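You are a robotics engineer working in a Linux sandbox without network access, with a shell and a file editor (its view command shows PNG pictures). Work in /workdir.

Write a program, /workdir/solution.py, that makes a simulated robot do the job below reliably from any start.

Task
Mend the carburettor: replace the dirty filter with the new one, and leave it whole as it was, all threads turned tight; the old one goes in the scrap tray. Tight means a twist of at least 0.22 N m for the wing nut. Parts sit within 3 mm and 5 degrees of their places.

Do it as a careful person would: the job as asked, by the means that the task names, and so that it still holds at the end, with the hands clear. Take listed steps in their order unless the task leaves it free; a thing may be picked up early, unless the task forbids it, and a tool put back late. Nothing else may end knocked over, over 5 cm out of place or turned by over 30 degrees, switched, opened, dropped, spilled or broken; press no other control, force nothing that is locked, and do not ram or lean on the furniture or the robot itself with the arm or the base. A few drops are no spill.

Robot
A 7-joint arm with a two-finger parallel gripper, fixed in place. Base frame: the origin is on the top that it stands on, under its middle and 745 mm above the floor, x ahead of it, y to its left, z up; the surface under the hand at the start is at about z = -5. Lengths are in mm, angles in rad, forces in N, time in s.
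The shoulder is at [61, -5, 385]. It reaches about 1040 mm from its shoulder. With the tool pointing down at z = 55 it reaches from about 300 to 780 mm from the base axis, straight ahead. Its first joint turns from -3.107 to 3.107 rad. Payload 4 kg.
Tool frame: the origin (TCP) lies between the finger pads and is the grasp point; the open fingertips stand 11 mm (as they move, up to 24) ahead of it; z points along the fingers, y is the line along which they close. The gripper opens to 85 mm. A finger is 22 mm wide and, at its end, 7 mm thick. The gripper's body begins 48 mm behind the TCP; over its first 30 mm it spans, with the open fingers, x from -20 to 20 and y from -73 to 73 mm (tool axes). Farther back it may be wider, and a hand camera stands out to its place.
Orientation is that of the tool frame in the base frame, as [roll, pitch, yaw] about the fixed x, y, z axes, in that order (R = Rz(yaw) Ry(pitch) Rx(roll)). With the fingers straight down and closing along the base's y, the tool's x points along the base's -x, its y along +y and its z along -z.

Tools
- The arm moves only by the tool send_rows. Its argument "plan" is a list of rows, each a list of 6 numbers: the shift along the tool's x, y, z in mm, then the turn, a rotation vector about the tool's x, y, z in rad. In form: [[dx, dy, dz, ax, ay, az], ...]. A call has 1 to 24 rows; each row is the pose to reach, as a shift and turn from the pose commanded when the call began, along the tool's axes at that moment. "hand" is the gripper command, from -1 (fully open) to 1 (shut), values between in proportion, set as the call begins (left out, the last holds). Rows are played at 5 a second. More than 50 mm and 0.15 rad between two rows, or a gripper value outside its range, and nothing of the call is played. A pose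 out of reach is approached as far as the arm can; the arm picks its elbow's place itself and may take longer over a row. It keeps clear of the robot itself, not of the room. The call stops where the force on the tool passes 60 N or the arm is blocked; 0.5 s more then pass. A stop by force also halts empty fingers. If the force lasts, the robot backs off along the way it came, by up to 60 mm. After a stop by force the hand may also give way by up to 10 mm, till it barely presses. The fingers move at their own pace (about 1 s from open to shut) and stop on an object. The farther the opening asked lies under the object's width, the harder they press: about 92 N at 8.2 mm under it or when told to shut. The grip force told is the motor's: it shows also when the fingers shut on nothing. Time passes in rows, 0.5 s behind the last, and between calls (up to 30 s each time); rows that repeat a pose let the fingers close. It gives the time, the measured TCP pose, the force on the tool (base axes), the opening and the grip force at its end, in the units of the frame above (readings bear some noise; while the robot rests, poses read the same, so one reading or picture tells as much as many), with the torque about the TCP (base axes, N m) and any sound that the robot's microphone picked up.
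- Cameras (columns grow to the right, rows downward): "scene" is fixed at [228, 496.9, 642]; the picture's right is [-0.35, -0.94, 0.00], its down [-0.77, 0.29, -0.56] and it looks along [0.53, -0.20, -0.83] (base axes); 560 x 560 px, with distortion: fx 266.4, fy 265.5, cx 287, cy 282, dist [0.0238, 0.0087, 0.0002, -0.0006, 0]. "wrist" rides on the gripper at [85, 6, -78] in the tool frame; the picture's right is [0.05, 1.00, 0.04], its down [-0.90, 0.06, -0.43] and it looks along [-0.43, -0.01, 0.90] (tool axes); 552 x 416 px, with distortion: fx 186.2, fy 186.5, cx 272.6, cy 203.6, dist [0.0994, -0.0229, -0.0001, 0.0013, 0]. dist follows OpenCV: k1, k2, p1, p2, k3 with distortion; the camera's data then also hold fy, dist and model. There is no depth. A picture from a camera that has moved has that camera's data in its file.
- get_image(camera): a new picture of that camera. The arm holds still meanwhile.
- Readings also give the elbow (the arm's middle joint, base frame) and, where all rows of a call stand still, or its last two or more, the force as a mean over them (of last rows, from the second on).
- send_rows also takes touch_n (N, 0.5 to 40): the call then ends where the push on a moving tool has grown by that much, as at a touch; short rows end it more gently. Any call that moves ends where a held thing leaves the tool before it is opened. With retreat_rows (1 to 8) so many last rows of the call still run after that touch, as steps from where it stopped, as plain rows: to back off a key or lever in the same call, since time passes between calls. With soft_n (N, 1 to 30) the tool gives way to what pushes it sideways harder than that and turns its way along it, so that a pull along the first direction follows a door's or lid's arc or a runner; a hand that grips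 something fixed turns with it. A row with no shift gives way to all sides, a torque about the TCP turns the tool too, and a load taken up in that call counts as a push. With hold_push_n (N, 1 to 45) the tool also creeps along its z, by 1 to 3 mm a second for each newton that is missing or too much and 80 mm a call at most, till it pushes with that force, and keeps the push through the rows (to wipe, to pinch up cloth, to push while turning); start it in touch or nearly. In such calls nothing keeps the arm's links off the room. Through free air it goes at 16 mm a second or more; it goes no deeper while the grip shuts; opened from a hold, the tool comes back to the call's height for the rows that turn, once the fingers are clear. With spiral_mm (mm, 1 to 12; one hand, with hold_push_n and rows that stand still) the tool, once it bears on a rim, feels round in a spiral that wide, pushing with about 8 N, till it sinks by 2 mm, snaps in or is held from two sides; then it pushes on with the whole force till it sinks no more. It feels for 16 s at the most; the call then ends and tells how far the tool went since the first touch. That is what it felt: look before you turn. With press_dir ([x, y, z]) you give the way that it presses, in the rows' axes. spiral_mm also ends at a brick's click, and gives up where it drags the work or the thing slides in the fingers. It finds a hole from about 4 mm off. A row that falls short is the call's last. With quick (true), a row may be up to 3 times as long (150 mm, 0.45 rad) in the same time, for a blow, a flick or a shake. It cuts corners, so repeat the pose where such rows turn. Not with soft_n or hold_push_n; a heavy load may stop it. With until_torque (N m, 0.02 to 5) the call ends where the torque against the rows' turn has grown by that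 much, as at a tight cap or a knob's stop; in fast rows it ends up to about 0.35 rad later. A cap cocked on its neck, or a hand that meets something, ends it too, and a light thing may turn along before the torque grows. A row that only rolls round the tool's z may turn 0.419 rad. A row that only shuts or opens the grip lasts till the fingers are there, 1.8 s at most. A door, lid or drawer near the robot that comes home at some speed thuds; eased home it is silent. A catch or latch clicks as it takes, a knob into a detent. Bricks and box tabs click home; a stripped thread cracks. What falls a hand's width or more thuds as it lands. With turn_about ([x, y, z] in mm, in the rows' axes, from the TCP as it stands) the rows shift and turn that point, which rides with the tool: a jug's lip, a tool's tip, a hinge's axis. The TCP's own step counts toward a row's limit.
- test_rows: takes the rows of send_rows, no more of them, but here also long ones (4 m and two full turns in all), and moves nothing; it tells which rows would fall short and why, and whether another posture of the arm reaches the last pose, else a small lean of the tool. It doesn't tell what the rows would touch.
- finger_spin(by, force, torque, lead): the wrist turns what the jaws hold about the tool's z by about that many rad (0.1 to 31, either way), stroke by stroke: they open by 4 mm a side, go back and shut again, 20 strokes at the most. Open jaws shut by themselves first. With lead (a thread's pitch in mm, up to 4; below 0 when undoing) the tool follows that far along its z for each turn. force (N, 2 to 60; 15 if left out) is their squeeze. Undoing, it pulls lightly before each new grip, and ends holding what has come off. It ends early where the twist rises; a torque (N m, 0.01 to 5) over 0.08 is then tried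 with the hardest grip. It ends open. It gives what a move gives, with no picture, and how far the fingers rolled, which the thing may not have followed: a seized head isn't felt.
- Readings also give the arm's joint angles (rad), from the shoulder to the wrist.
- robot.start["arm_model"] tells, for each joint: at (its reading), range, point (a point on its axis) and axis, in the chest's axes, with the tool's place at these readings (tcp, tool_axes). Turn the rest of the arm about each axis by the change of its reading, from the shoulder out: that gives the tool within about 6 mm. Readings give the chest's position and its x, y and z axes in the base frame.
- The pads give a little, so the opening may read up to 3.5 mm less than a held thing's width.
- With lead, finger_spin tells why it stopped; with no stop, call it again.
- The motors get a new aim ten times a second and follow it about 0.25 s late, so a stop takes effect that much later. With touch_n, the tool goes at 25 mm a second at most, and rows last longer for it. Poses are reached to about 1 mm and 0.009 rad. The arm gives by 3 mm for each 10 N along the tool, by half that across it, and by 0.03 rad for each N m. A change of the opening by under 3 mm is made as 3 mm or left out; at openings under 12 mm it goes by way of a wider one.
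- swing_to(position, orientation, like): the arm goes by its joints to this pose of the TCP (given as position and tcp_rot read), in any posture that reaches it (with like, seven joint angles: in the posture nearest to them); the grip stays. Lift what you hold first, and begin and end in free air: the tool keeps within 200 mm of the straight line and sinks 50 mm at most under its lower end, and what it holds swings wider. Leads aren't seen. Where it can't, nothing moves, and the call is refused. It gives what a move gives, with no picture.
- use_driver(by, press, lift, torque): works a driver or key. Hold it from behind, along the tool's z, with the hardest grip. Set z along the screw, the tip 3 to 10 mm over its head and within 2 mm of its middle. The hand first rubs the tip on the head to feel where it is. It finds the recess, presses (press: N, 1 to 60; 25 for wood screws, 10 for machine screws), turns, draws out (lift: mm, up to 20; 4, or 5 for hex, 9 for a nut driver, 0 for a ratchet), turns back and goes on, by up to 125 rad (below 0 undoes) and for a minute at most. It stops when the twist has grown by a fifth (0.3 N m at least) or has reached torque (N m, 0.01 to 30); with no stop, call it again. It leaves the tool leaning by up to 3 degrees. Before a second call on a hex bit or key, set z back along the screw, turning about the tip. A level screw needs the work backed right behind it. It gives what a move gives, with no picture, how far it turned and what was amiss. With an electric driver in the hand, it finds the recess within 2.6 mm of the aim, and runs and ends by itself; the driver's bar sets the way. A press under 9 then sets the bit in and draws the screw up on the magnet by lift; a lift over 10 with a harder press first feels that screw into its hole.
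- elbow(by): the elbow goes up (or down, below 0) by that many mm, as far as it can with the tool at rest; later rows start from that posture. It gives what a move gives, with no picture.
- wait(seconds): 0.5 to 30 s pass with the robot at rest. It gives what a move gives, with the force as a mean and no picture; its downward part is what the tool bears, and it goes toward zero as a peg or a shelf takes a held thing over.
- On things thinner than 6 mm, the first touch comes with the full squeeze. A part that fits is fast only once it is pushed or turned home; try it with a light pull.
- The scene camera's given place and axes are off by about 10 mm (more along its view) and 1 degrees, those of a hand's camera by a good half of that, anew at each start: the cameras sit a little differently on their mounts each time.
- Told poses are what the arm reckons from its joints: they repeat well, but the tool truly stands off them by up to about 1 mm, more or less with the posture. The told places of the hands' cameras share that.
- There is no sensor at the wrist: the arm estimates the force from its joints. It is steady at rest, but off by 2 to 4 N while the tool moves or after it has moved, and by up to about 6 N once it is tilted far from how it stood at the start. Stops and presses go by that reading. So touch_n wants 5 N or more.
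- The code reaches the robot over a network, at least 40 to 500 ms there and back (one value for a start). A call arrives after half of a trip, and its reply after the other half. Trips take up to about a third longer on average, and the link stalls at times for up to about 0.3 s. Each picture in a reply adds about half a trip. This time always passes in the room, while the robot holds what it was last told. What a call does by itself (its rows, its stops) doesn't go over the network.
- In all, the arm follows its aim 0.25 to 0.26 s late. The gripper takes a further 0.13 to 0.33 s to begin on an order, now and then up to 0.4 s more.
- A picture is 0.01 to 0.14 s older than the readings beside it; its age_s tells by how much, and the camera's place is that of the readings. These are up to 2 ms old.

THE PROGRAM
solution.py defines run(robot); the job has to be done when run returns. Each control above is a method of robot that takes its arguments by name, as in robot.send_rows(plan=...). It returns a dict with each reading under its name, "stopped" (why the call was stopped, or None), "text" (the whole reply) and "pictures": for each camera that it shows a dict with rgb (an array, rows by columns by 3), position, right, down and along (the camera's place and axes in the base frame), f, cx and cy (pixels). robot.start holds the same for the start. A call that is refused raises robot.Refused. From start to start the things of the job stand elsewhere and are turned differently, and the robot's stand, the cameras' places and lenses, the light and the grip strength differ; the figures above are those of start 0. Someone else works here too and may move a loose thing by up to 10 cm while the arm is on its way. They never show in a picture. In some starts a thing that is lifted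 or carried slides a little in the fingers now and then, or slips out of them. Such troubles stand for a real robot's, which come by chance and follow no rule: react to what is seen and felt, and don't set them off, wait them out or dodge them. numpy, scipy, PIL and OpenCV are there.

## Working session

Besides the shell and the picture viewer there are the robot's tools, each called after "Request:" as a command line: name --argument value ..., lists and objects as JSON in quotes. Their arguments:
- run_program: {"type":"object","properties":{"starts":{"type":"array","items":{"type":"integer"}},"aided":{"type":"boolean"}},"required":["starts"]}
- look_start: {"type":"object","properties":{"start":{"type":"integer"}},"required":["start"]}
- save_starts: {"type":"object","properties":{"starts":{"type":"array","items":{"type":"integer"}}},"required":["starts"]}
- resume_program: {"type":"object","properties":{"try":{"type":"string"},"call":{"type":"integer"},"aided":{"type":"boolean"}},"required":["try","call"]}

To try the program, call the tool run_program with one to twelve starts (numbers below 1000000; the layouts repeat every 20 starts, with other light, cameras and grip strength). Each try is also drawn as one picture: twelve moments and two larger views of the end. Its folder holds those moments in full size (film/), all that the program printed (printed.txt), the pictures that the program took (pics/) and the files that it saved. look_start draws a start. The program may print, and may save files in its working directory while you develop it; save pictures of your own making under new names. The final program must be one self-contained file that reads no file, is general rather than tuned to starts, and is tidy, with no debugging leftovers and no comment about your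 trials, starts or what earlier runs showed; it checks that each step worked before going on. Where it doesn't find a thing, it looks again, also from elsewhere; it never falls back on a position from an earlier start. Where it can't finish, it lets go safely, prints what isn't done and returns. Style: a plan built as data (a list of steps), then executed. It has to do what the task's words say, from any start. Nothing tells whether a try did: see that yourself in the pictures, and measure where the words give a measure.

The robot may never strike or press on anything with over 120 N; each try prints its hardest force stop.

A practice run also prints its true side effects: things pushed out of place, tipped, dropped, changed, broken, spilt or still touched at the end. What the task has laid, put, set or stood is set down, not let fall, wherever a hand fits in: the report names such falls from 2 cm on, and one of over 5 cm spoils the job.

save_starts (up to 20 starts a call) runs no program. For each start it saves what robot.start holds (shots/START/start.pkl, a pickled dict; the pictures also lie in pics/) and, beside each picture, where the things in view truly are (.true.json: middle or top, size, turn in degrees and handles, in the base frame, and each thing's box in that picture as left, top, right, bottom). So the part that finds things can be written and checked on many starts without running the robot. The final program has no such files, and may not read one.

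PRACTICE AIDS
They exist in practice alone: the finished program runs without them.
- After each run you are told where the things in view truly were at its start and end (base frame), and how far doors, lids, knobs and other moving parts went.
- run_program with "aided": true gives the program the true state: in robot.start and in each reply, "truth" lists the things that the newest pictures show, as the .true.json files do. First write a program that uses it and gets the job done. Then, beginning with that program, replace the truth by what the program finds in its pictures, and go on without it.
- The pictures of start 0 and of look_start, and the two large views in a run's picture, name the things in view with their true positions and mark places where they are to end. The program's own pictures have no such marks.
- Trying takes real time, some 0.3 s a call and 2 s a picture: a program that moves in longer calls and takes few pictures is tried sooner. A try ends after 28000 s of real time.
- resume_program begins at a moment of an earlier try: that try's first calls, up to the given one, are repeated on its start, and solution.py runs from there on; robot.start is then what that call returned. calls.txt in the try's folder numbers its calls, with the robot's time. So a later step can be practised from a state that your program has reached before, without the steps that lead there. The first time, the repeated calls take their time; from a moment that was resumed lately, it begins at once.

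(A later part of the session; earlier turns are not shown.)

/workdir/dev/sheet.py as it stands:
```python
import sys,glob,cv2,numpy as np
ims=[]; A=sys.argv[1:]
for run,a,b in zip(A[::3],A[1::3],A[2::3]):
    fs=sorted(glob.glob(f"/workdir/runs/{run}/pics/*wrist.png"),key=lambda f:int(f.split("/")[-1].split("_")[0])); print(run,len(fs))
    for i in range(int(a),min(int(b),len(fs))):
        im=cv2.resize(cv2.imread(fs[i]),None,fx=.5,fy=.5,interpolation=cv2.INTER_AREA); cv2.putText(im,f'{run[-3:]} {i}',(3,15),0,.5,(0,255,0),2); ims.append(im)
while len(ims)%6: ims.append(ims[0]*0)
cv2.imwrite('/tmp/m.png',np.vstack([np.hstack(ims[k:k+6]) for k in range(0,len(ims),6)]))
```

```bash
cd /workdir && cat src/g_arm.py src/i_job.py | head -460
```

```text
# ---------------------------------------------------------------------------------- the arm

SHOULDER, WRIST_REACH, WRIST_BEHIND = np.array([60.0, 0.0, 385.0]), 721.0, 309.5
WIDE_OPEN, PAD_HALF = 85.0, 11.0
FREE_HEIGHT, MOST_LEAN = 350.0, 1.15


def azimuth(point):
    return np.arctan2(point[..., 1] - SHOULDER[1], point[..., 0] - SHOULDER[0])


def wrist_place(tool):
    return tool.out([0, 0, -WRIST_BEHIND])


def within_reach(tool, shifts=0.0):
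    """Whether the arm takes this pose with ease, after each of the shifts."""
    wrist = wrist_place(tool) + shifts
    stretch, roll = length(wrist - SHOULDER), wrap(tool.yaw - azimuth(wrist))
    return ((stretch < WRIST_REACH - 6) & (stretch > 300) & (np.abs(roll) < 2.3)
            & (tool.tilt < MOST_LEAN))


def drawn_in(tool):
    """The pose, moved toward the robot as far as the arm's reach asks for."""
    wrist = wrist_place(tool)
    reach = np.sqrt(WRIST_REACH ** 2 - (wrist - SHOULDER)[2] ** 2)
    return tool.shifted(-toward(azimuth(wrist)) * max(length((wrist - SHOULDER)[:2]) - reach, 0))


def pads_on(point, depth, yaw, lean, opening):
    """The tool with its pads on a point, and their lowest corner that much below it."""
    way = np.copysign(1, lean)
    aside = min(PAD_HALF, depth / np.tan(2 * abs(lean) + 1e-6))
    corner = pointing_down(point - UP * depth - toward(yaw) * way * aside, yaw, lean)
    return replace(corner, p=corner.out([way * PAD_HALF, 0, -tip_reach(opening)]))


def hand_points(opening):
    """Corners of the fingers, the gripper's body, the camera and the wrist, in tool axes."""
    tip, half = tip_reach(opening), opening / 2
    slabs = [(-11, 11, half, tip), (-11, 11, half + 8, tip), (-13, 13, half + 14, tip - 20),
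             (-18, 18, half + 26, tip - 42), (-20, 20, 63 + 0.12 * opening, -50),
             (-38, 38, 63, -90), (-68, -38, 30, -82), (-68, -38, 0, -82), (-68, -38, 30, -125),
             (65, 102, 48, -70), (65, 108, 48, -105), (65, 102, 16, -70), (-45, 92, 48, -150),
             (-45, 45, 45, -220), (-55, 55, 55, -290)]
    return np.array([[x, side * y, z] for low, high, y, z in slabs
                     for x in (low, (low + high) / 2, high) for side in (-1, 1)])


class Arm:
    """Moves in base coordinates; aim follows the pose that the robot was last told."""

    def __init__(self, robot):
        self.robot = robot
        self.mount = np.zeros(6)
        self.note(robot.start)
        self.aim, self.asked = self.tool, WIDE_OPEN
        self.told_eye = self.tool.into(robot.start["pictures"]["wrist"]["position"])

    def note(self, reply):
        self.tool = Pose(np.array(reply["position"], float),
                         Rotation.from_euler("xyz", reply["tcp_rot"]).as_matrix())
        self.opening, self.squeeze = reply["width"], reply["grip_force"]
        self.joints, self.twist = reply["joint angles"], reply["moment"][2]

    @property
    def eye(self):
        return self.told_eye + self.mount[:3]

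    @property
    def gripping(self):
        return self.squeeze > 6 and self.opening > 1.5

    def look(self):
        picture = self.robot.get_image(camera="wrist")["pictures"]["wrist"]
        return View(picture, self.tool, self.opening, self.mount)

    def play(self, poses, opening=None, **options):
        """Send poses as rows; gives why the call was stopped, if it was."""
        if any(pose.rot[2, 2] > -np.cos(MOST_LEAN) for pose in poses):
            raise Trouble("the hand would have to lean too far")
        steps = [pose.seen_from(self.aim) for pose in poses]
        if opening is not None:
            self.asked = opening
            options["hand"] = float(1 - 2 * opening / WIDE_OPEN)
        reply = self.robot.send_rows(plan=[np.r_[s.p, turn_vector(s.rot)].tolist() for s in steps],
                                     **options)
        self.note(reply)
        stopped = reply["stopped"] or ("out of reach" if "out of reach" in reply["text"] else "")
        if "row's line" in stopped:
            way = poses[-1].p - self.aim.p
            share = way @ (self.tool.p - self.aim.p) / (way @ way + 1e-9)
            self.aim = self.aim.shifted(way * share)
        elif stopped or "hold_push_n" in options:
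            self.aim = self.tool
        else:
            self.aim = poses[-1]
        return stopped

    def path(self, start, goal, step=40.0):
        """Poses on the straight way, rolling the way round that the last joint allows."""
        roll = wrap(goal.yaw - start.yaw)
        joint = self.joints[6] + roll - wrap(azimuth(goal.p) - azimuth(start.p))
        if abs(roll) > 0.2:
            roll += wrap(joint) - joint
        tip, way = turn_vector((yawed(roll) @ start.rot).T @ goal.rot), goal.p - start.p
        count = int(max(length(way) / step, (abs(roll) + length(tip)) / 0.14,
                        (length(way) + WRIST_BEHIND * abs(roll) * max(start.tilt, goal.tilt)) / 45,
                        (length(way) + WRIST_BEHIND * length(tip)) / 45)) + 1
        return [drawn_in(Pose(start.p + way * share,
                              yawed(roll * share) @ start.rot @ turn(tip * share)))
                for share in np.arange(1, count + 1) / count]

    def follow(self, poses, opening=None, **options):
        """Play any number of poses; gives why they were stopped, if they were."""
        for first in range(0, len(poses), 24):
            stopped = self.play(poses[first:first + 24], opening, **options)
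            if stopped:
                return stopped
        return ""

    def glide(self, goal, step=40.0, **options):
        poses = self.path(self.aim, goal, step)
        return self.follow(poses + poses[-1:], **options)

    def move(self, goal, step=40.0, exact=False, **options):
        """Go straight to a pose through free air, and make up for drift of the aim."""
        goal = drawn_in(goal)
        stopped = self.glide(goal, step, **options)
        drift = self.drift()
        if not stopped and drift.any():
            self.aim = self.aim.shifted(drift[:3]).turned(drift[3:])
            stopped = exact and self.glide(goal, step)
        if stopped:
            raise Trouble(stopped)
        if length(self.tool.p - goal.p) > 15:
            raise Trouble("the arm falls short")

    def drift(self):
        """How far the tool stands off the aim, where that is more than the arm's own steps."""
        error = np.r_[self.tool.p - self.aim.p, turn_vector(self.tool.rot @ self.aim.rot.T)]
        grain = np.repeat([0.4, 0.004], 3)
        return np.where(np.abs(error) > 2 * grain, error - np.sign(error) * grain, 0.0)

    def feel(self, z, force=6.0):
        """Go slowly up or down to a height; tells whether something stopped the tool."""
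        return bool(self.glide(self.aim.raised_to(z), 2.5, touch_n=force))

    def set_opening(self, opening):
        self.play([self.aim], opening)

    def roll(self, angle, rise=0.0, opening=None, pace=0.4, about=None, **options):
        """Turn about the vertical, after the fingers have gone to the opening."""
        count = int(abs(angle) / pace) + 1
        shares = np.arange(opening is None, count + 1) / count
        return self.follow([self.aim.turned(UP * angle * share, about).shifted(UP * rise * share)
                            for share in shares], opening, **options)

    def twisted(self):
        """Whether the first joint faces backward or the wrist is flipped, so that turns run out."""
        heading = azimuth(self.tool.p)
        offsets = np.array([self.joints[0] - heading, self.joints[6] - self.tool.yaw + heading])
        return np.abs(wrap(offsets)).max() > PI / 2

    def unwind(self):
        """Go up and take the plain posture, with the elbow on top."""
        goal = drawn_in(self.aim.raised_to(max(self.aim.p[2], FREE_HEIGHT)))
        heading = float(azimuth(goal.p))
        self.glide(goal)
        if self.tool.p[2] < FREE_HEIGHT - 30:
            raise Trouble("the arm doesn't get up into free air")
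        with suppress(self.robot.Refused):
            self.note(self.robot.swing_to(
                position=goal.p.tolist(),
                orientation=Rotation.from_matrix(goal.rot).as_euler("xyz").tolist(),
                like=[heading, 0.5, 0.0, 1.5, 0.0, 1.0, float(wrap(goal.yaw - heading))]))
            self.aim = self.tool


# ---------------------------------------------------------------------------------- the job

FOOT_HALF, FOOT_HEIGHT, BODY_HALF = (66.0, 47.0), 10.0, (50.0, 40.0)
PLATE_DEPTH, PLATE_LIP, PLATE_THICKNESS = 47.5, 6.0, 8.0
STUD_RISE, STUD_RADIUS = 9.0, 3.0
THREAD_PITCH, THREAD_LENGTH = 1.0, 7.0
NUT_SWING_OPENING, NEARLY_UPRIGHT = 44.0, 0.42
TIGHT_TWIST = 1.0
HIGH_VIEW, CRUISE_CEILING = 400.0, 340.0


def apart(one, other):
    """How far two poses of a part are apart: level distance, height and angle."""
    return (length((one.p - other.p)[:2]), abs(one.p[2] - other.p[2]),
            max(abs(wrap(one.yaw - other.yaw, PI)), length(one.rot[:, 2] - other.rot[:, 2])))


def agree(one, other, distance, height, angle):
    return all(np.less(apart(one, other), (distance, height, angle)))


class Job:
    def __init__(self, robot):
        self.arm = Arm(robot)
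        self.scene = self.seat = self.lid = self.tray = self.dirty = self.new = None
        self.nuts = []
        self.load = self.grip = self.held = None
        self.troubles = 0

    # ------------------------------------------------------------------------------ moving

    def rise_for(self, goal, margin=16.0):
        """Go up as far as the way to a pose asks for; gives the height to arrive at."""
        arm = self.arm
        points = hand_points(arm.opening)
        if self.load:
            points = np.r_[points, self.held.out(self.load.foot())]
        rooms = {}
        for z in np.arange(goal.p[2], max(goal.p[2], CRUISE_CEILING) + 1, 10):
            way = arm.path(arm.aim.raised_to(max(z, arm.aim.p[2])), goal.raised_to(z), 12.0)
            rooms[z] = self.scene.clearance(np.vstack([p.out(points) for p in way]), self.load)
            if rooms[z] > margin:
                break
        z = max(rooms, key=lambda level: rooms[level] - 0.05 * level)
        if z > arm.aim.p[2] + 1:
            arm.move(arm.aim.raised_to(z), 20.0)
        return z

    def travel(self, goal, descend=True, margin=16.0):
        """Go up as far as needed, across, and gently down to a pose."""
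        if not self.load and self.arm.twisted():
            self.arm.unwind()
        z = self.rise_for(goal, margin)
        self.arm.move(goal.raised_to(z), 20.0 if self.load else 35.0, exact=True)
        if descend and z > goal.p[2]:
            self.arm.move(goal, 5.0, touch_n=12.0)

    def look_at(self, point, height, aside=0.0):
        self.travel(self.scene.vantage(point, height, aside, self.arm.eye))
        if self.arm.asked < WIDE_OPEN:
            self.arm.set_opening(WIDE_OPEN)
        return self.arm.look()

    def tour(self):
        """Places along the bench to look down on."""
        return [self.scene.bench.frame.out([x, y, 0])
                for x, y in ((-250, 0), (0, 60), (250, 0), (250, -220), (0, -220), (-250, -220))]

    # ------------------------------------------------------------------------------ handling

    def close_up(self, part):
        """A picture from above a part, or from beside the carburettor if it lies under that.

        After each trouble it is taken from a little elsewhere.
        """
        aside = 2.7 * self.scene.way_out(part, part.pose.p + oval(0, 10, 8)[0])
        aside += toward(2.4 * self.troubles) * min(12 * self.troubles, 30)
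        return self.look_at(part.pose.p, part.view_height, aside)

    def sightings(self, part):
        """Pictures from above likely places of a part, each with a guess of its pose."""
        last, tried = part.pose, []
        views = (self.look_at(point, height) for point, height in
                 [(at_height(last.p, self.scene.bench.z), HIGH_VIEW - 100)]
                 + [(point, HIGH_VIEW - 50) for point in self.tour()])
        spotted = (list(part.spot(view, self.scene)) for view in views)
        for guesses in chain([part.haunts(self.scene)], spotted):
            for guess in guesses:
                if not any(agree(guess, other, 6.0, 6.0, 0.15) for other in tried):
                    tried.append(guess)
                    part.pose = guess
                    with suppress(Trouble):
                        yield self.close_up(part), guess
                    part.pose = last

    def locate(self, part):
        """Find a part where it was last, or else around there, or else anywhere on the bench."""
        yaw = part.pose.yaw
        twins = [t.pose for t in self.scene.things if isinstance(t, type(part)) and t is not part]
        for view, guess in self.sightings(part):
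            pose = part.measure(view, guess)
            if pose and not any(agree(pose, twin, 8.0, 15.0, PI) for twin in twins):
                reverse = abs(wrap(pose.yaw - yaw)) > PI / 2 and pose.tilt < PI / 4
                part.pose = pose.turned(pose.rot[:, 2] * PI * reverse)
                return
        raise Trouble(f"the {part.name} is nowhere to be seen")

    def choose(self, part, options, exact):
        """The grip and the place for a part that was just located.

        If no grip will do both here and there, the part is first shifted to a handier place.
        """
        grip, goal = self.scene.handling(part, part.usable_grips(exact), options)
        if grip is None:
            self.make_handy(part, [grip for grip in part.usable_grips(exact)
                                   if self.scene.best_place(part, grip, options)[1]])
            grip, goal = self.scene.handling(part, part.usable_grips(exact), options)
        if grip is None:
            raise Trouble(f"the hand has no room or reach for the {part.name}")
        return grip, goal

    def make_handy(self, part, wanted):
        """Shift a part to where one of the wanted grips will do, if need be feeling for room."""
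        places = self.scene.free_places(part, part.stance(), wanted) if wanted else []
        for daring in (0.0, 30.0, 60.0, 90.0):
            grip, goal = self.scene.handling(part, part.grips(), places, daring)
            if grip:
                self.transfer(part, grip, goal)
                return

    def pick_up(self, part, grip):
        """Grip a part that was just located, and lift it."""
        arm, scene = self.arm, self.scene
        if part.pose.rot[2, 2] > np.cos(0.03):
            part.pose = flat(part.pose.p, part.pose.yaw, part.pose.scale)
        tool = part.pose.carry(grip.tool)
        hand = tool.out(hand_points(grip.open_to))
        aside = scene.way_out(part, hand)
        upward = UP - tool.rot[:, 1] * tool.rot[2, 1]
        arm.set_opening(grip.open_to)
        self.travel(tool.shifted(aside + upward * (20 if aside.any() else 45)))
        self.expect_in_place(part)
        if arm.glide(tool, 2.5, touch_n=8.0) and length(arm.tool.p - tool.p) > 2.5:
            arm.glide(tool.shifted(aside + upward * 20), 5.0)
            raise Trouble(f"the fingers meet something at the {part.name}")
        self.expect_in_place(part)
        arm.set_opening(grip.shut_to)
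        if not arm.gripping or abs(arm.opening - grip.width) > (13 if grip.rough else 5):
            arm.set_opening(grip.open_to)
            arm.glide(tool.shifted(aside + upward * 20), 5.0)
            raise Trouble(f"the fingers miss the {part.name}")
        centred = part.pose.seen_from(tool)
        self.load, self.grip = part, grip
        self.held = centred.shifted((part.pose.seen_from(arm.tool).p - centred.p) * [1, 0, 1])
        aside = scene.way_out(part, np.r_[hand, part.pose.out(part.foot())])
        if aside.any():
            arm.move(tool.shifted(UP * 4))
            arm.move(tool.shifted(UP * 4 + aside), 4.0, touch_n=15.0)
        if arm.feel(tool.p[2] + part.hover + 6, 30.0):
            raise Trouble(f"the {part.name} doesn't come up")
        self.sense_load()

    def expect_in_place(self, part):
        seen = part.track(self.arm.look, part.pose, False)
        if seen is None or not agree(seen, part.pose, 3.5, 5.0, 0.07):
            raise Trouble(f"the {part.name} is no longer where it was")

    def sense_load(self):
        """See how the load sits in the fingers now."""
        arm, part = self.arm, self.load
        seen = part.track(arm.look, arm.tool.carry(self.held), True) if arm.gripping else None
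        if seen is None:
            raise Trouble(f"the {part.name} isn't seen in the fingers")
        before, part.pose, self.held = self.held, seen, seen.seen_from(arm.tool)
        if not agree(before, self.held, 12.0, 10.0, 0.15):
            raise Trouble(f"the {part.name} has slid far in the fingers")

    def bring_over(self, goal):
        """Hold the load just above its goal."""
        above = goal.shifted(UP * self.load.hover)
        self.rise_for(tool_for(above, self.held))
        self.sense_load()
        self.travel(tool_for(above, self.held), descend=False)
        self.sense_load()
        self.arm.move(tool_for(above, self.held).raised_to(self.arm.aim.p[2]), 10.0)
        for _ in range(4):
            self.arm.move(tool_for(above, self.held), 5.0, exact=True, touch_n=10.0)
            self.sense_load()
            if agree(self.load.pose, above, 1.0, 3.0, 0.02):
                break

    def lower(self, goal, snug):
        """Lower the load till it bears, which must be at its goal's height.

        On the rim of a snug seat, it feels around for the way in.
        """
        arm, z = self.arm, tool_for(goal, self.held).p[2]
        slack = 2.5 if snug else 11.0
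        arm.feel(z - 8)
        if arm.tool.p[2] > z + 2.5:
            arm.feel(z - 8, 10.0)
        if snug and arm.tool.p[2] > z + slack:
            arm.play([arm.aim] * 2, hold_push_n=12.0, spiral_mm=4.0)
        if arm.tool.p[2] > z + slack + 1:
            raise Trouble(f"the {self.load.name} bears on something too soon")

    def release(self):
        arm, part = self.arm, self.load
        part.pose = arm.tool.carry(self.held)
        arm.set_opening(self.grip.open_to)
        self.load = None
        arm.move(arm.aim.shifted(UP * 45), 10.0)

    def put_down(self, goal, snug=False):
        self.bring_over(goal)
        self.lower(goal, snug)
        self.release()

    def transfer(self, part, grip, goal, snug=False):
        self.pick_up(part, grip)
        self.put_down(goal, snug)
        self.locate(part)

    def parking_place(self, grip):
        """Where on the bare bench to set down the load, held with this grip."""
        part = self.load
        part.pose = self.arm.tool.carry(self.held)
        _, goal = self.scene.best_place(part, grip, self.scene.free_places(part, part.stance()))
        if goal is None:
            raise Trouble(f"there is no room for the {part.name}")
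        return goal

    def park_load(self):
        """Set the load down level, however it sits in the fingers."""
        self.put_down(self.parking_place(replace(self.grip, tool=ORIGIN.seen_from(self.held))))

    def park_by_touch(self):
        """Set down a load that can't be seen, and let the bench level it."""
        tool = self.parking_place(self.grip).carry(self.grip.tool)
        self.travel(tool.shifted(UP * 70), margin=70.0)
        for force in (6.0, 18.0):
            self.arm.feel(tool.p[2] - 6, force)
        self.release()

    def park_on_the_spot(self):
        self.arm.feel(self.scene.bench.z + 15, 10.0)
        self.release()

    def let_go(self):
        """Free the hand without letting anything fall, and raise it.

        Where troubles repeat, the arm's posture may be at fault, so it is taken anew.
        """
        arm = self.arm
        if self.scene and (arm.gripping or not self.load):
            self.scene.mishaps.append(arm.tool)
        for way in (self.park_load, self.park_by_touch, self.park_on_the_spot):
            if self.load and arm.gripping:
                with suppress(Trouble):
                    way()
        if self.load:
            self.load.pose, self.load = arm.tool.carry(self.held), None
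        if arm.squeeze > 6:
            arm.set_opening(min(arm.opening + 14, WIDE_OPEN))
        blocked = arm.glide(arm.aim.raised_to(max(arm.aim.p[2], 200.0)), 5.0, touch_n=20.0)
        if self.troubles % 3 == 2 and not blocked:
            arm.unwind()

    # ------------------------------------------------------------------------------ threads

    def grip_level(self, nut):
        return self.seat.p[2] + nut.run_out + NUT_GRIP_HEIGHT

    def grip_on_stud(self, nut, way):
        """Put the open fingers around a nut on its stud; gives the length of the first stroke."""
        arm = self.arm
        end = azimuth(nut.stud) + way * PI / 2
        stroke = 0.6 + (way * (end - nut.pose.yaw) - 0.6) % PI
        tool = pointing_down(at_height(nut.stud, self.grip_level(nut)), end - way * stroke)
        arm.set_opening(NUT_SWING_OPENING)
```

```bash
cd /workdir && sed -n 280,660p src/i_job.py
```

```text
        arm.set_opening(NUT_SWING_OPENING)
        self.travel(tool.shifted(UP * 35))
        arm.move(tool, 4.0, exact=True, touch_n=10.0)
        return stroke

    def stroke(self, nut, angle, **options):
        """Shut the fingers on the nut's hub and turn it; tells whether its twist ended the turn."""
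        run_out = np.clip(nut.run_out + THREAD_PITCH * angle / (2 * PI), 0, THREAD_LENGTH)
        stopped = self.arm.roll(angle, run_out - nut.run_out, 0.0, **options)
        nut.run_out = run_out
        if not self.arm.gripping or abs(self.arm.opening - 2 * NUT_HUB_RADIUS) > 5:
            nut.missed = True
            raise Trouble(f"the fingers miss the {nut.name}")
        if stopped and "torque" not in stopped:
            raise Trouble(stopped)
        return bool(stopped)

    def swing_back(self, nut, angle):
        self.arm.set_opening(NUT_SWING_OPENING)
        stopped = self.arm.roll(angle, self.grip_level(nut) - self.arm.aim.p[2])
        if stopped:
            raise Trouble(stopped)

    def leave_on_stud(self, nut):
        self.load, nut.pose = None, nut.on_thread(self.arm.tool.yaw)
        self.arm.set_opening(NUT_SWING_OPENING)
        self.arm.move(self.arm.aim.shifted(UP * 35), 10.0)

    def thread_holds(self):
        """Try the gripped nut with a light pull."""
        arm, before = self.arm, self.arm.aim
        level = arm.tool.p[2]
        arm.feel(before.p[2] + 8, 10.0)
        holds = arm.gripping and arm.tool.p[2] < level + 2.5
        if holds:
            arm.glide(before)
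        return holds

    def unscrew(self, nut):
        arm = self.arm
        angle = self.grip_on_stud(nut, 1)
        for _ in range(24):
            self.stroke(nut, angle)
            held = nut.on_thread(arm.tool.yaw).seen_from(arm.tool)
            if nut.run_out > 2 * THREAD_PITCH and not self.thread_holds():
                self.load, self.grip, self.held = nut, next(nut.grips()), held
                return
            angle = PI
            self.swing_back(nut, -angle)
        raise Trouble(f"the {nut.name} doesn't come off")

    def stand_up(self, nut):
        """Tip a fallen nut from one way of resting to the next, till it rocks onto its foot."""
        for roll, tipped in ((UPSIDE_DOWN, PROPPED), (PROPPED, LYING), (LYING, NEARLY_UPRIGHT)):
            if nut.roll == roll:
                places = self.scene.free_places(nut, nut_stance(tipped, nut.pose.scale))
                self.transfer(nut, *self.choose(nut, places, True))
        if nut.roll != UPRIGHT:
            raise Trouble(f"the {nut.name} doesn't stand upright")

    def start_thread(self, nut):
        """Set a nut on its stud and turn it on till the thread holds."""
        arm = self.arm
        nut.run_out = THREAD_LENGTH
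        on_tip = nut.on_thread(azimuth(nut.stud) + PI / 2)
        self.pick_up(nut, self.choose(nut, [Places(on_tip)], True)[0])
        if self.held.rot[0, 0] < 0:
            self.held = self.held.turned(UP * PI)
        for goal in (on_tip, on_tip.shifted(toward(2.4 * self.troubles))):
            self.bring_over(goal)
            self.lower(goal, False)
            arm.glide(arm.aim.shifted(-UP * 1.2))
            stopped = arm.roll(-PI - 0.6, -0.6 * THREAD_PITCH, pace=0.14, about=nut.stud)
            if not stopped and self.thread_holds():
                nut.run_out += min(arm.tool.p[2] - self.grip_level(nut), 0)
                self.leave_on_stud(nut)
                return
        raise Trouble(f"the {nut.name} doesn't take the thread")

    def run_down(self, nut):
        """Turn a threaded nut down to the lid and tighten it."""
        arm = self.arm
        angle = self.grip_on_stud(nut, -1)
        end = arm.aim.yaw - angle
        for _ in range(24):
            if self.stroke(nut, -angle, pace=0.14, until_torque=0.5) and self.tighten():
                self.leave_on_stud(nut)
                return
            remaining = wrap(arm.aim.yaw - end - PI / 2) + PI / 2
            angle = remaining + PI * (remaining < 0.6)
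            self.swing_back(nut, angle - remaining)
        raise Trouble(f"the {nut.name} doesn't come tight")

    def tighten(self):
        """Turn on by small steps; tells whether the nut then resists firmly."""
        for _ in range(20):
            self.arm.roll(-0.04)
            if self.arm.twist > TIGHT_TWIST:
                return True
        return False

    # ------------------------------------------------------------------------------ the steps

    def find_carburettor(self):
        arm = self.arm
        heading = float(azimuth(arm.tool.p))
        arm.move(arm.aim.raised_to(max(arm.aim.p[2], FREE_HEIGHT)))
        for swing in (0.0, -0.6, 0.6, -1.2, 1.2):
            place = at_height(SHOULDER, FREE_HEIGHT) + toward(heading + swing) * 540
            arm.move(pointing_down(place, heading + swing, 0.2))
            if arm.twisted():
                arm.unwind()
            score, self.seat = spot_lid(arm.look(), LID_HEIGHT)
            if score > 0.5:
                return
        raise Trouble("the carburettor is nowhere to be seen")

    def sight_lid(self, stations):
        """Marks of the lid from camera places (x, y, z in its axes, and a turn of the hand)."""
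        marks = []
        for *place, swing in stations:
            camera = pointing_down(self.seat.out(place), azimuth(self.seat.p) + swing)
            self.arm.move(replace(camera, p=camera.out(-self.arm.eye)))
            view = self.arm.look()
            score, pose = match_stripes(view, self.seat, 40, np.arange(-2, 3) * 0.02,
                                        np.arange(0.82, 1.19, 0.03))
            if score > 0.45:
                marks.append(fit_lid(view, pose, freedom(10, 10, 0.02, 0.1))[1])
        if len(marks) < len(stations) - 1:
            raise Trouble("the lid's stripes aren't seen clearly")
        return marks

    def calibrate(self, marks, height_free):
        """Fit the lid's pose and the camera's mount to the marks from several pictures."""
        self.seat, self.arm.mount = adjust(self.seat, marks, freedom(20, height_free, 0, 0.1, 0.04),
                                           np.array([6, 6, 8, 0.012, 0.012, 0.012]))

    def measure_carburettor(self):
        """Find the lid's exact seat, and with it how the camera truly sits on the hand."""
        arm = self.arm
        if self.seat.rot[:, 1] @ toward(azimuth(self.seat.p)) < 0:
            self.seat = self.seat.turned(UP * PI)
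        marks = self.sight_lid([(50, 10, 220, -1.4), (-50, 10, 220, 1.4), (0, 50, 190, 0.0)])
        self.calibrate(marks, 10.0)

        over_knob = KNOB_HEIGHT * self.seat.scale + tip_reach(14.0)
        arm.set_opening(14.0)
        arm.move(pointing_down(self.seat.p + UP * (over_knob + 30), self.seat.yaw + PI / 2), 20.0)
        touches = []
        while len(touches) < 2 or abs(touches[-1] - touches[-2]) > 1.5:
            if len(touches) > 4 or not arm.feel(self.seat.p[2] + over_knob - 25):
                raise Trouble("the lid's knob isn't felt")
            touches.append(arm.tool.p[2])
            arm.glide(arm.aim.shifted(UP * 6))
        self.seat = self.seat.raised_to(np.mean(touches[-2:]) - over_knob)
        self.calibrate(marks, 0.0)
        arm.move(arm.aim.shifted(UP * 20))
        arm.set_opening(WIDE_OPEN)

        marks += self.sight_lid([(70, 45, 140, -0.5), (45, -20, 145, -2.0), (0, -10, 150, 0.0),
                                 (-70, 45, 140, 0.5), (-45, -20, 145, 2.0)])
        self.calibrate(marks, 0.0)
        misses = np.concatenate([m.misses(self.seat, arm.mount) for m in marks])
        if np.median(np.abs(misses)) > 0.8:
            raise Trouble("the pictures of the lid don't agree")

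    def filter_seat(self):
        return replace(self.seat, p=self.seat.out([0, 0, RING_HEIGHT - PLATE_DEPTH]))

    def survey_bench(self):
        """Find the tray, the new filter and the bare bench."""
        seat = self.seat
        self.lid, self.dirty = Lid(seat), Filter("dirty filter", self.filter_seat(), False)
        bench = Bench(flat(seat.out([0, 0, -LID_HEIGHT]), seat.yaw))
        base = replace(seat, p=bench.frame.p)
        plate = Thing("plate", replace(seat, p=seat.out(-UP * PLATE_DEPTH)), (LID_SPINE, 0),
                      LID_RADIUS, PLATE_LIP, PLATE_THICKNESS)
        fixed = [Thing("foot", base, FOOT_HALF, 0.0, FOOT_HEIGHT),
                 Thing("body", base, BODY_HALF, 0.0, LID_HEIGHT - PLATE_DEPTH)]
        fixed += [Thing("stud", replace(seat, p=seat.out([x, 0, 0])), (0, 0), STUD_RADIUS,
                        STUD_RISE, PLATE_DEPTH) for x in (-STUD_OFFSET, STUD_OFFSET)]
        self.scene = Scene(bench, plate, [*fixed, self.lid, self.dirty])
        views = [self.look_at(point, HIGH_VIEW) for point in self.tour()]
        bench.learn_colour(views)
        self.find_tray(views)
        self.find_new_filter(views)
        self.scene.things += [self.tray, self.new]
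        bench.chart(views, self.scene.things)

    def find_tray(self, views):
        """Take the tray's outline from the picture that shows it most nearly from above."""
        found = [(-length((pose.p - view.camera.p)[:2]), pose, half)
                 for view in views for pose, half in spot_trays(view, self.scene.bench)]
        if not found:
            raise Trouble("the scrap tray is nowhere to be seen")
        _, pose, half = best_of(found)
        self.tray = Thing("scrap tray", pose, half, 0.0, 0.0, TRAY_HEIGHT, TRAY_WALL, TRAY_FLOOR)

    def find_new_filter(self, views):
        self.new = Filter("new filter", self.seat, True)
        level = freedom(10, 2, 0, 0.1)
        found = best_first(match for view in views
                           for match in self.new.matches(view, self.scene.bench, level))
        if not found:
            raise Trouble("the new filter is nowhere to be seen")
        self.new.pose = found[0]

    def find_nuts(self):
        nuts = []
        for name, x in (("left wing nut", -STUD_OFFSET), ("right wing nut", STUD_OFFSET)):
            place = self.seat.out([x, 0, NUT_HUB_HEIGHT])
            guess = Nut(name, replace(self.seat, p=place), self.lid, self.scene.bench)
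            pose = guess.measure(self.close_up(guess), guess.pose)
            if pose is None or not guess.at_stud(pose):
                raise Trouble(f"the {name} isn't seen")
            nuts.append(Nut(name, pose, self.lid, self.scene.bench))
        self.nuts = nuts
        self.scene.things += nuts
        left, right = (nut.stud for nut in nuts)
        self.seat = flat(at_height((left + right) / 2, self.seat.p[2]),
                         np.arctan2(*(right - left)[1::-1]), self.seat.scale)

    def make_room(self):
        """Keep places for the lid and the nuts; the new filter gives way if there are no others."""
        scene, parts = self.scene, [self.lid, *self.nuts]
        cleared = Scene(scene.bench, scene.plate, [t for t in scene.things if t is not self.new])
        for plan, order in product((scene, cleared), (parts, parts[::-1])):
            if plan.reserve_places(order):
                scene.reserved = plan.reserved
                if plan is cleared:
                    self.locate(self.new)
                    self.lay_aside(self.new)
                return
        raise Trouble("the bench has no room for the lid and the wing nuts")

    def is_aside(self, part):
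        """Whether a part lies on the bench, and not in a place that is kept for another."""
        return (part.pose.p[2] < self.scene.bench.z + part.stance().p[2] + 3
                and all(place.outside(part.pose.out(part.foot())).min() > 0
                        for place in self.scene.reserved if place.name != part.name))

    def lay_aside(self, part):
        """Bring a loose part that was just located to a free place, unless it is in one."""
        if not self.is_aside(part):
            places = self.scene.free_places(part, part.stance())
            self.transfer(part, *self.choose(part, places, False))
        if not self.is_aside(part):
            raise Trouble(f"the {part.name} doesn't lie in a free place on the bench")

    def take_off_nut(self, index):
        nut = self.nuts[index]
        self.locate(nut)
        if nut.at_stud(nut.pose):
            self.unscrew(nut)
            self.park_load()
            self.locate(nut)
        self.lay_aside(nut)

    def take_off_lid(self):
        self.scene.reserved = []
        self.locate(self.lid)
        self.lay_aside(self.lid)

    def in_tray(self, part):
        feet = part.pose.out(part.foot())
        return (self.tray.outside(feet).max() < 0
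                and feet[:, 2].max() < self.scene.bench.z + TRAY_FLOOR + 10)

    def look_at_tray(self):
        """See where the tray stands now, from right above it."""
        def seen_over(point):
            return match_tray(self.look_at(point, 300.0), self.scene.bench, self.tray.half)

        for point in [self.tray.pose.p, *self.tour()]:
            pose = seen_over(point)
            if pose and length((pose.p - point)[:2]) > 30:
                pose = seen_over(pose.p)
            if pose:
                self.tray.pose = pose
                return
        raise Trouble("the scrap tray is nowhere to be seen")

    def tray_places(self, part):
        floor = self.scene.bench.z + TRAY_FLOOR + part.below * part.pose.scale
        middle = flat(at_height(self.tray.pose.p, floor), self.tray.pose.yaw, part.pose.scale)
        shifts = grid(16, 16, 4).reshape(-1, 3) @ middle.rot.T
        margins = -self.tray.outside(middle.out(part.foot()) + shifts[:, None]).max(axis=1)
        merits = 10 * np.sqrt(np.maximum(margins - TRAY_WALL, 0))
        return [Places(middle.turned(UP * angle), shifts, merits) for angle in (0, PI)]

    def scrap_dirty_filter(self):
        self.look_at_tray()
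        self.locate(self.dirty)
        if not self.in_tray(self.dirty):
            self.transfer(self.dirty, *self.choose(self.dirty, self.tray_places(self.dirty), False))
            self.look_at_tray()
        if not self.in_tray(self.dirty):
            raise Trouble("the dirty filter doesn't lie in the tray")

    def seat_part(self, part, seats):
        """Bring a part to its seat, unless it is there, and see that it sits right."""
        self.locate(part)
        if not agree(part.pose, seats[0], 2.0, 2.0, 0.025):
            self.transfer(part, *self.choose(part, [Places(s) for s in seats], True), snug=True)
        if not agree(part.pose, seats[0], 2.0, 2.0, 0.025):
            raise Trouble(f"the {part.name} doesn't sit in its place")
        part.pose = seats[0]

    def fit_new_filter(self):
        self.seat_part(self.new, [self.filter_seat(), self.filter_seat().turned(UP * PI)])

    def put_on_lid(self):
        self.seat_part(self.lid, [self.seat])

    def screw_on_nut(self, index):
        nut = self.nuts[index]
        self.locate(nut)
        if nut.roll != UPRIGHT:
            self.lay_aside(nut)
            self.stand_up(nut)
        if not nut.at_stud(nut.pose):
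            self.start_thread(nut)
            self.locate(nut)
        if not nut.at_stud(nut.pose):
            raise Trouble(f"the {nut.name} isn't on its stud")
        self.run_down(nut)
        if nut.run_out > THREAD_LENGTH / 2:
            self.unscrew(nut)
            raise Trouble(f"the {nut.name} jams before it is down on the lid")

    def stand_clear(self):
        self.look_at(self.seat.p, 280.0)


PLAN = [
    ("find the carburettor", Job.find_carburettor),
    ("measure the carburettor", Job.measure_carburettor),
    ("survey the bench", Job.survey_bench),
    ("find the wing nuts", Job.find_nuts),
    ("make room for the parts", Job.make_room),
    ("take off the left wing nut", Job.take_off_nut, 0),
    ("take off the right wing nut", Job.take_off_nut, 1),
    ("take off the lid", Job.take_off_lid),
    ("put the dirty filter in the scrap tray", Job.scrap_dirty_filter),
    ("fit the new filter", Job.fit_new_filter),
    ("put the lid back", Job.put_on_lid),
    ("screw the left wing nut tight", Job.screw_on_nut, 0),
    ("screw the right wing nut tight", Job.screw_on_nut, 1),
    ("see that the dirty filter is still in the tray", Job.scrap_dirty_filter),
    ("stand clear", Job.stand_clear),
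]
ATTEMPTS = 12


def attempt(job, name, step, *arguments):
    """Do a step, freeing the hand and beginning it anew after a trouble; tells if it is done.

    A refused call and a fit that breaks down on a picture count as troubles too.
    """
    troubles = (Trouble, job.arm.robot.Refused, ValueError, IndexError, cv2.error)
    for count in range(ATTEMPTS):
        job.troubles = count
        try:
            step(job, *arguments)
            return True
        except troubles as trouble:
            print(f"{name}: {trouble}")
            with suppress(*troubles):
                job.let_go()
    return False


def run(robot):
    job = Job(robot)
    for index, entry in enumerate(PLAN):
        if not attempt(job, *entry):
            print("Not done: " + "; ".join(name for name, *_ in PLAN[index:]) + ".")
            return
    print("The filter is replaced and both wing nuts are tight.")
```

```bash
cd /workdir && ls runs/049_start152; wc -l runs/049_start152/calls.txt; cut -c1-220 runs/049_start152/calls.txt | sed -n 1,10p
```

```text
calls.txt
film
film.png
pics
printed.txt
solution.py
692 runs/049_start152/calls.txt
1 1.0 s send_rows
2 6.4 s send_rows
3 6.5 s get_image
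4 10.8 s send_rows
5 10.8 s get_image
6 15.8 s send_rows
7 15.9 s get_image
8 19.1 s send_rows
9 19.2 s get_image
10 21.2 s send_rows
```

```bash
cd /workdir && python3 dev/sheet.py 049_start152 34 70; grep -n -i "stop" runs/049_start152/calls.txt | head -40; ls runs/049_start152/pics | sed -n 60,150p | tr '\n' ' '
```

```text
049_start152 112
254_wrist.png 257_wrist.json 257_wrist.png 272_wrist.json 272_wrist.png 275_wrist.json 275_wrist.png 277_wrist.json 277_wrist.png 280_wrist.json 280_wrist.png 287_wrist.json 287_wrist.png 289_wrist.json 289_wrist.png 292_wrist.json 292_wrist.png 294_wrist.json 294_wrist.png 297_wrist.json 297_wrist.png 301_wrist.json 301_wrist.png 305_wrist.json 305_wrist.png 321_wrist.json 321_wrist.png 324_wrist.json 324_wrist.png 326_wrist.json 326_wrist.png 329_wrist.json 329_wrist.png 335_wrist.json 335_wrist.png 337_wrist.json 337_wrist.png 341_wrist.json 341_wrist.png 343_wrist.json 343_wrist.png 346_wrist.json 346_wrist.png 350_wrist.json 350_wrist.png 352_wrist.json 352_wrist.png 369_wrist.json 369_wrist.png 372_wrist.json 372_wrist.png 374_wrist.json 374_wrist.png 378_wrist.json 378_wrist.png 382_wrist.json 382_wrist.png 384_wrist.json 384_wrist.png 387_wrist.json 387_wrist.png 389_wrist.json 389_wrist.png 392_wrist.json 392_wrist.png 396_wrist.json 396_wrist.png 399_wrist.json 399_wrist.png 416_wrist.json 416_wrist.png 419_wrist.json 419_wrist.png 422_wrist.json 422_wrist.png 425_wrist.json 425_wrist.png 431_wrist.json 431_wrist.png 433_wrist.json 433_wrist.png 436_wrist.json 436_wrist.png 438_wrist.json 438_wrist.png 440_wrist.json 440_wrist.png 444_wrist.json 444_wrist.png 446_wrist.json 446_wrist.png 
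```

View /workdir/runs/049_start152/film.png

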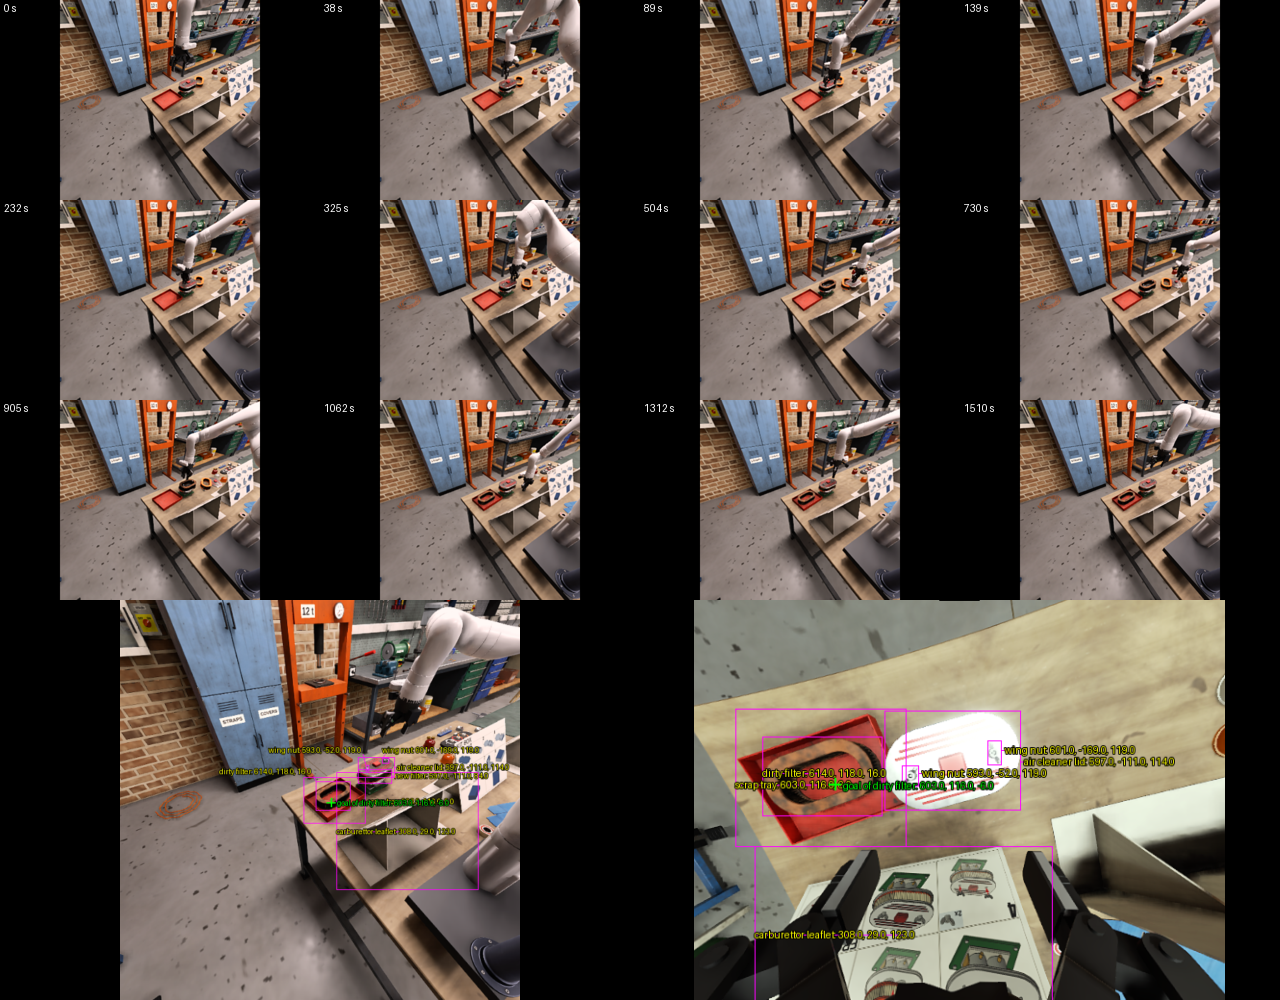

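```bash
cd /workdir && python3 dev/sheet.py 049_start152 28 76
```

```text
049_start152 112
```

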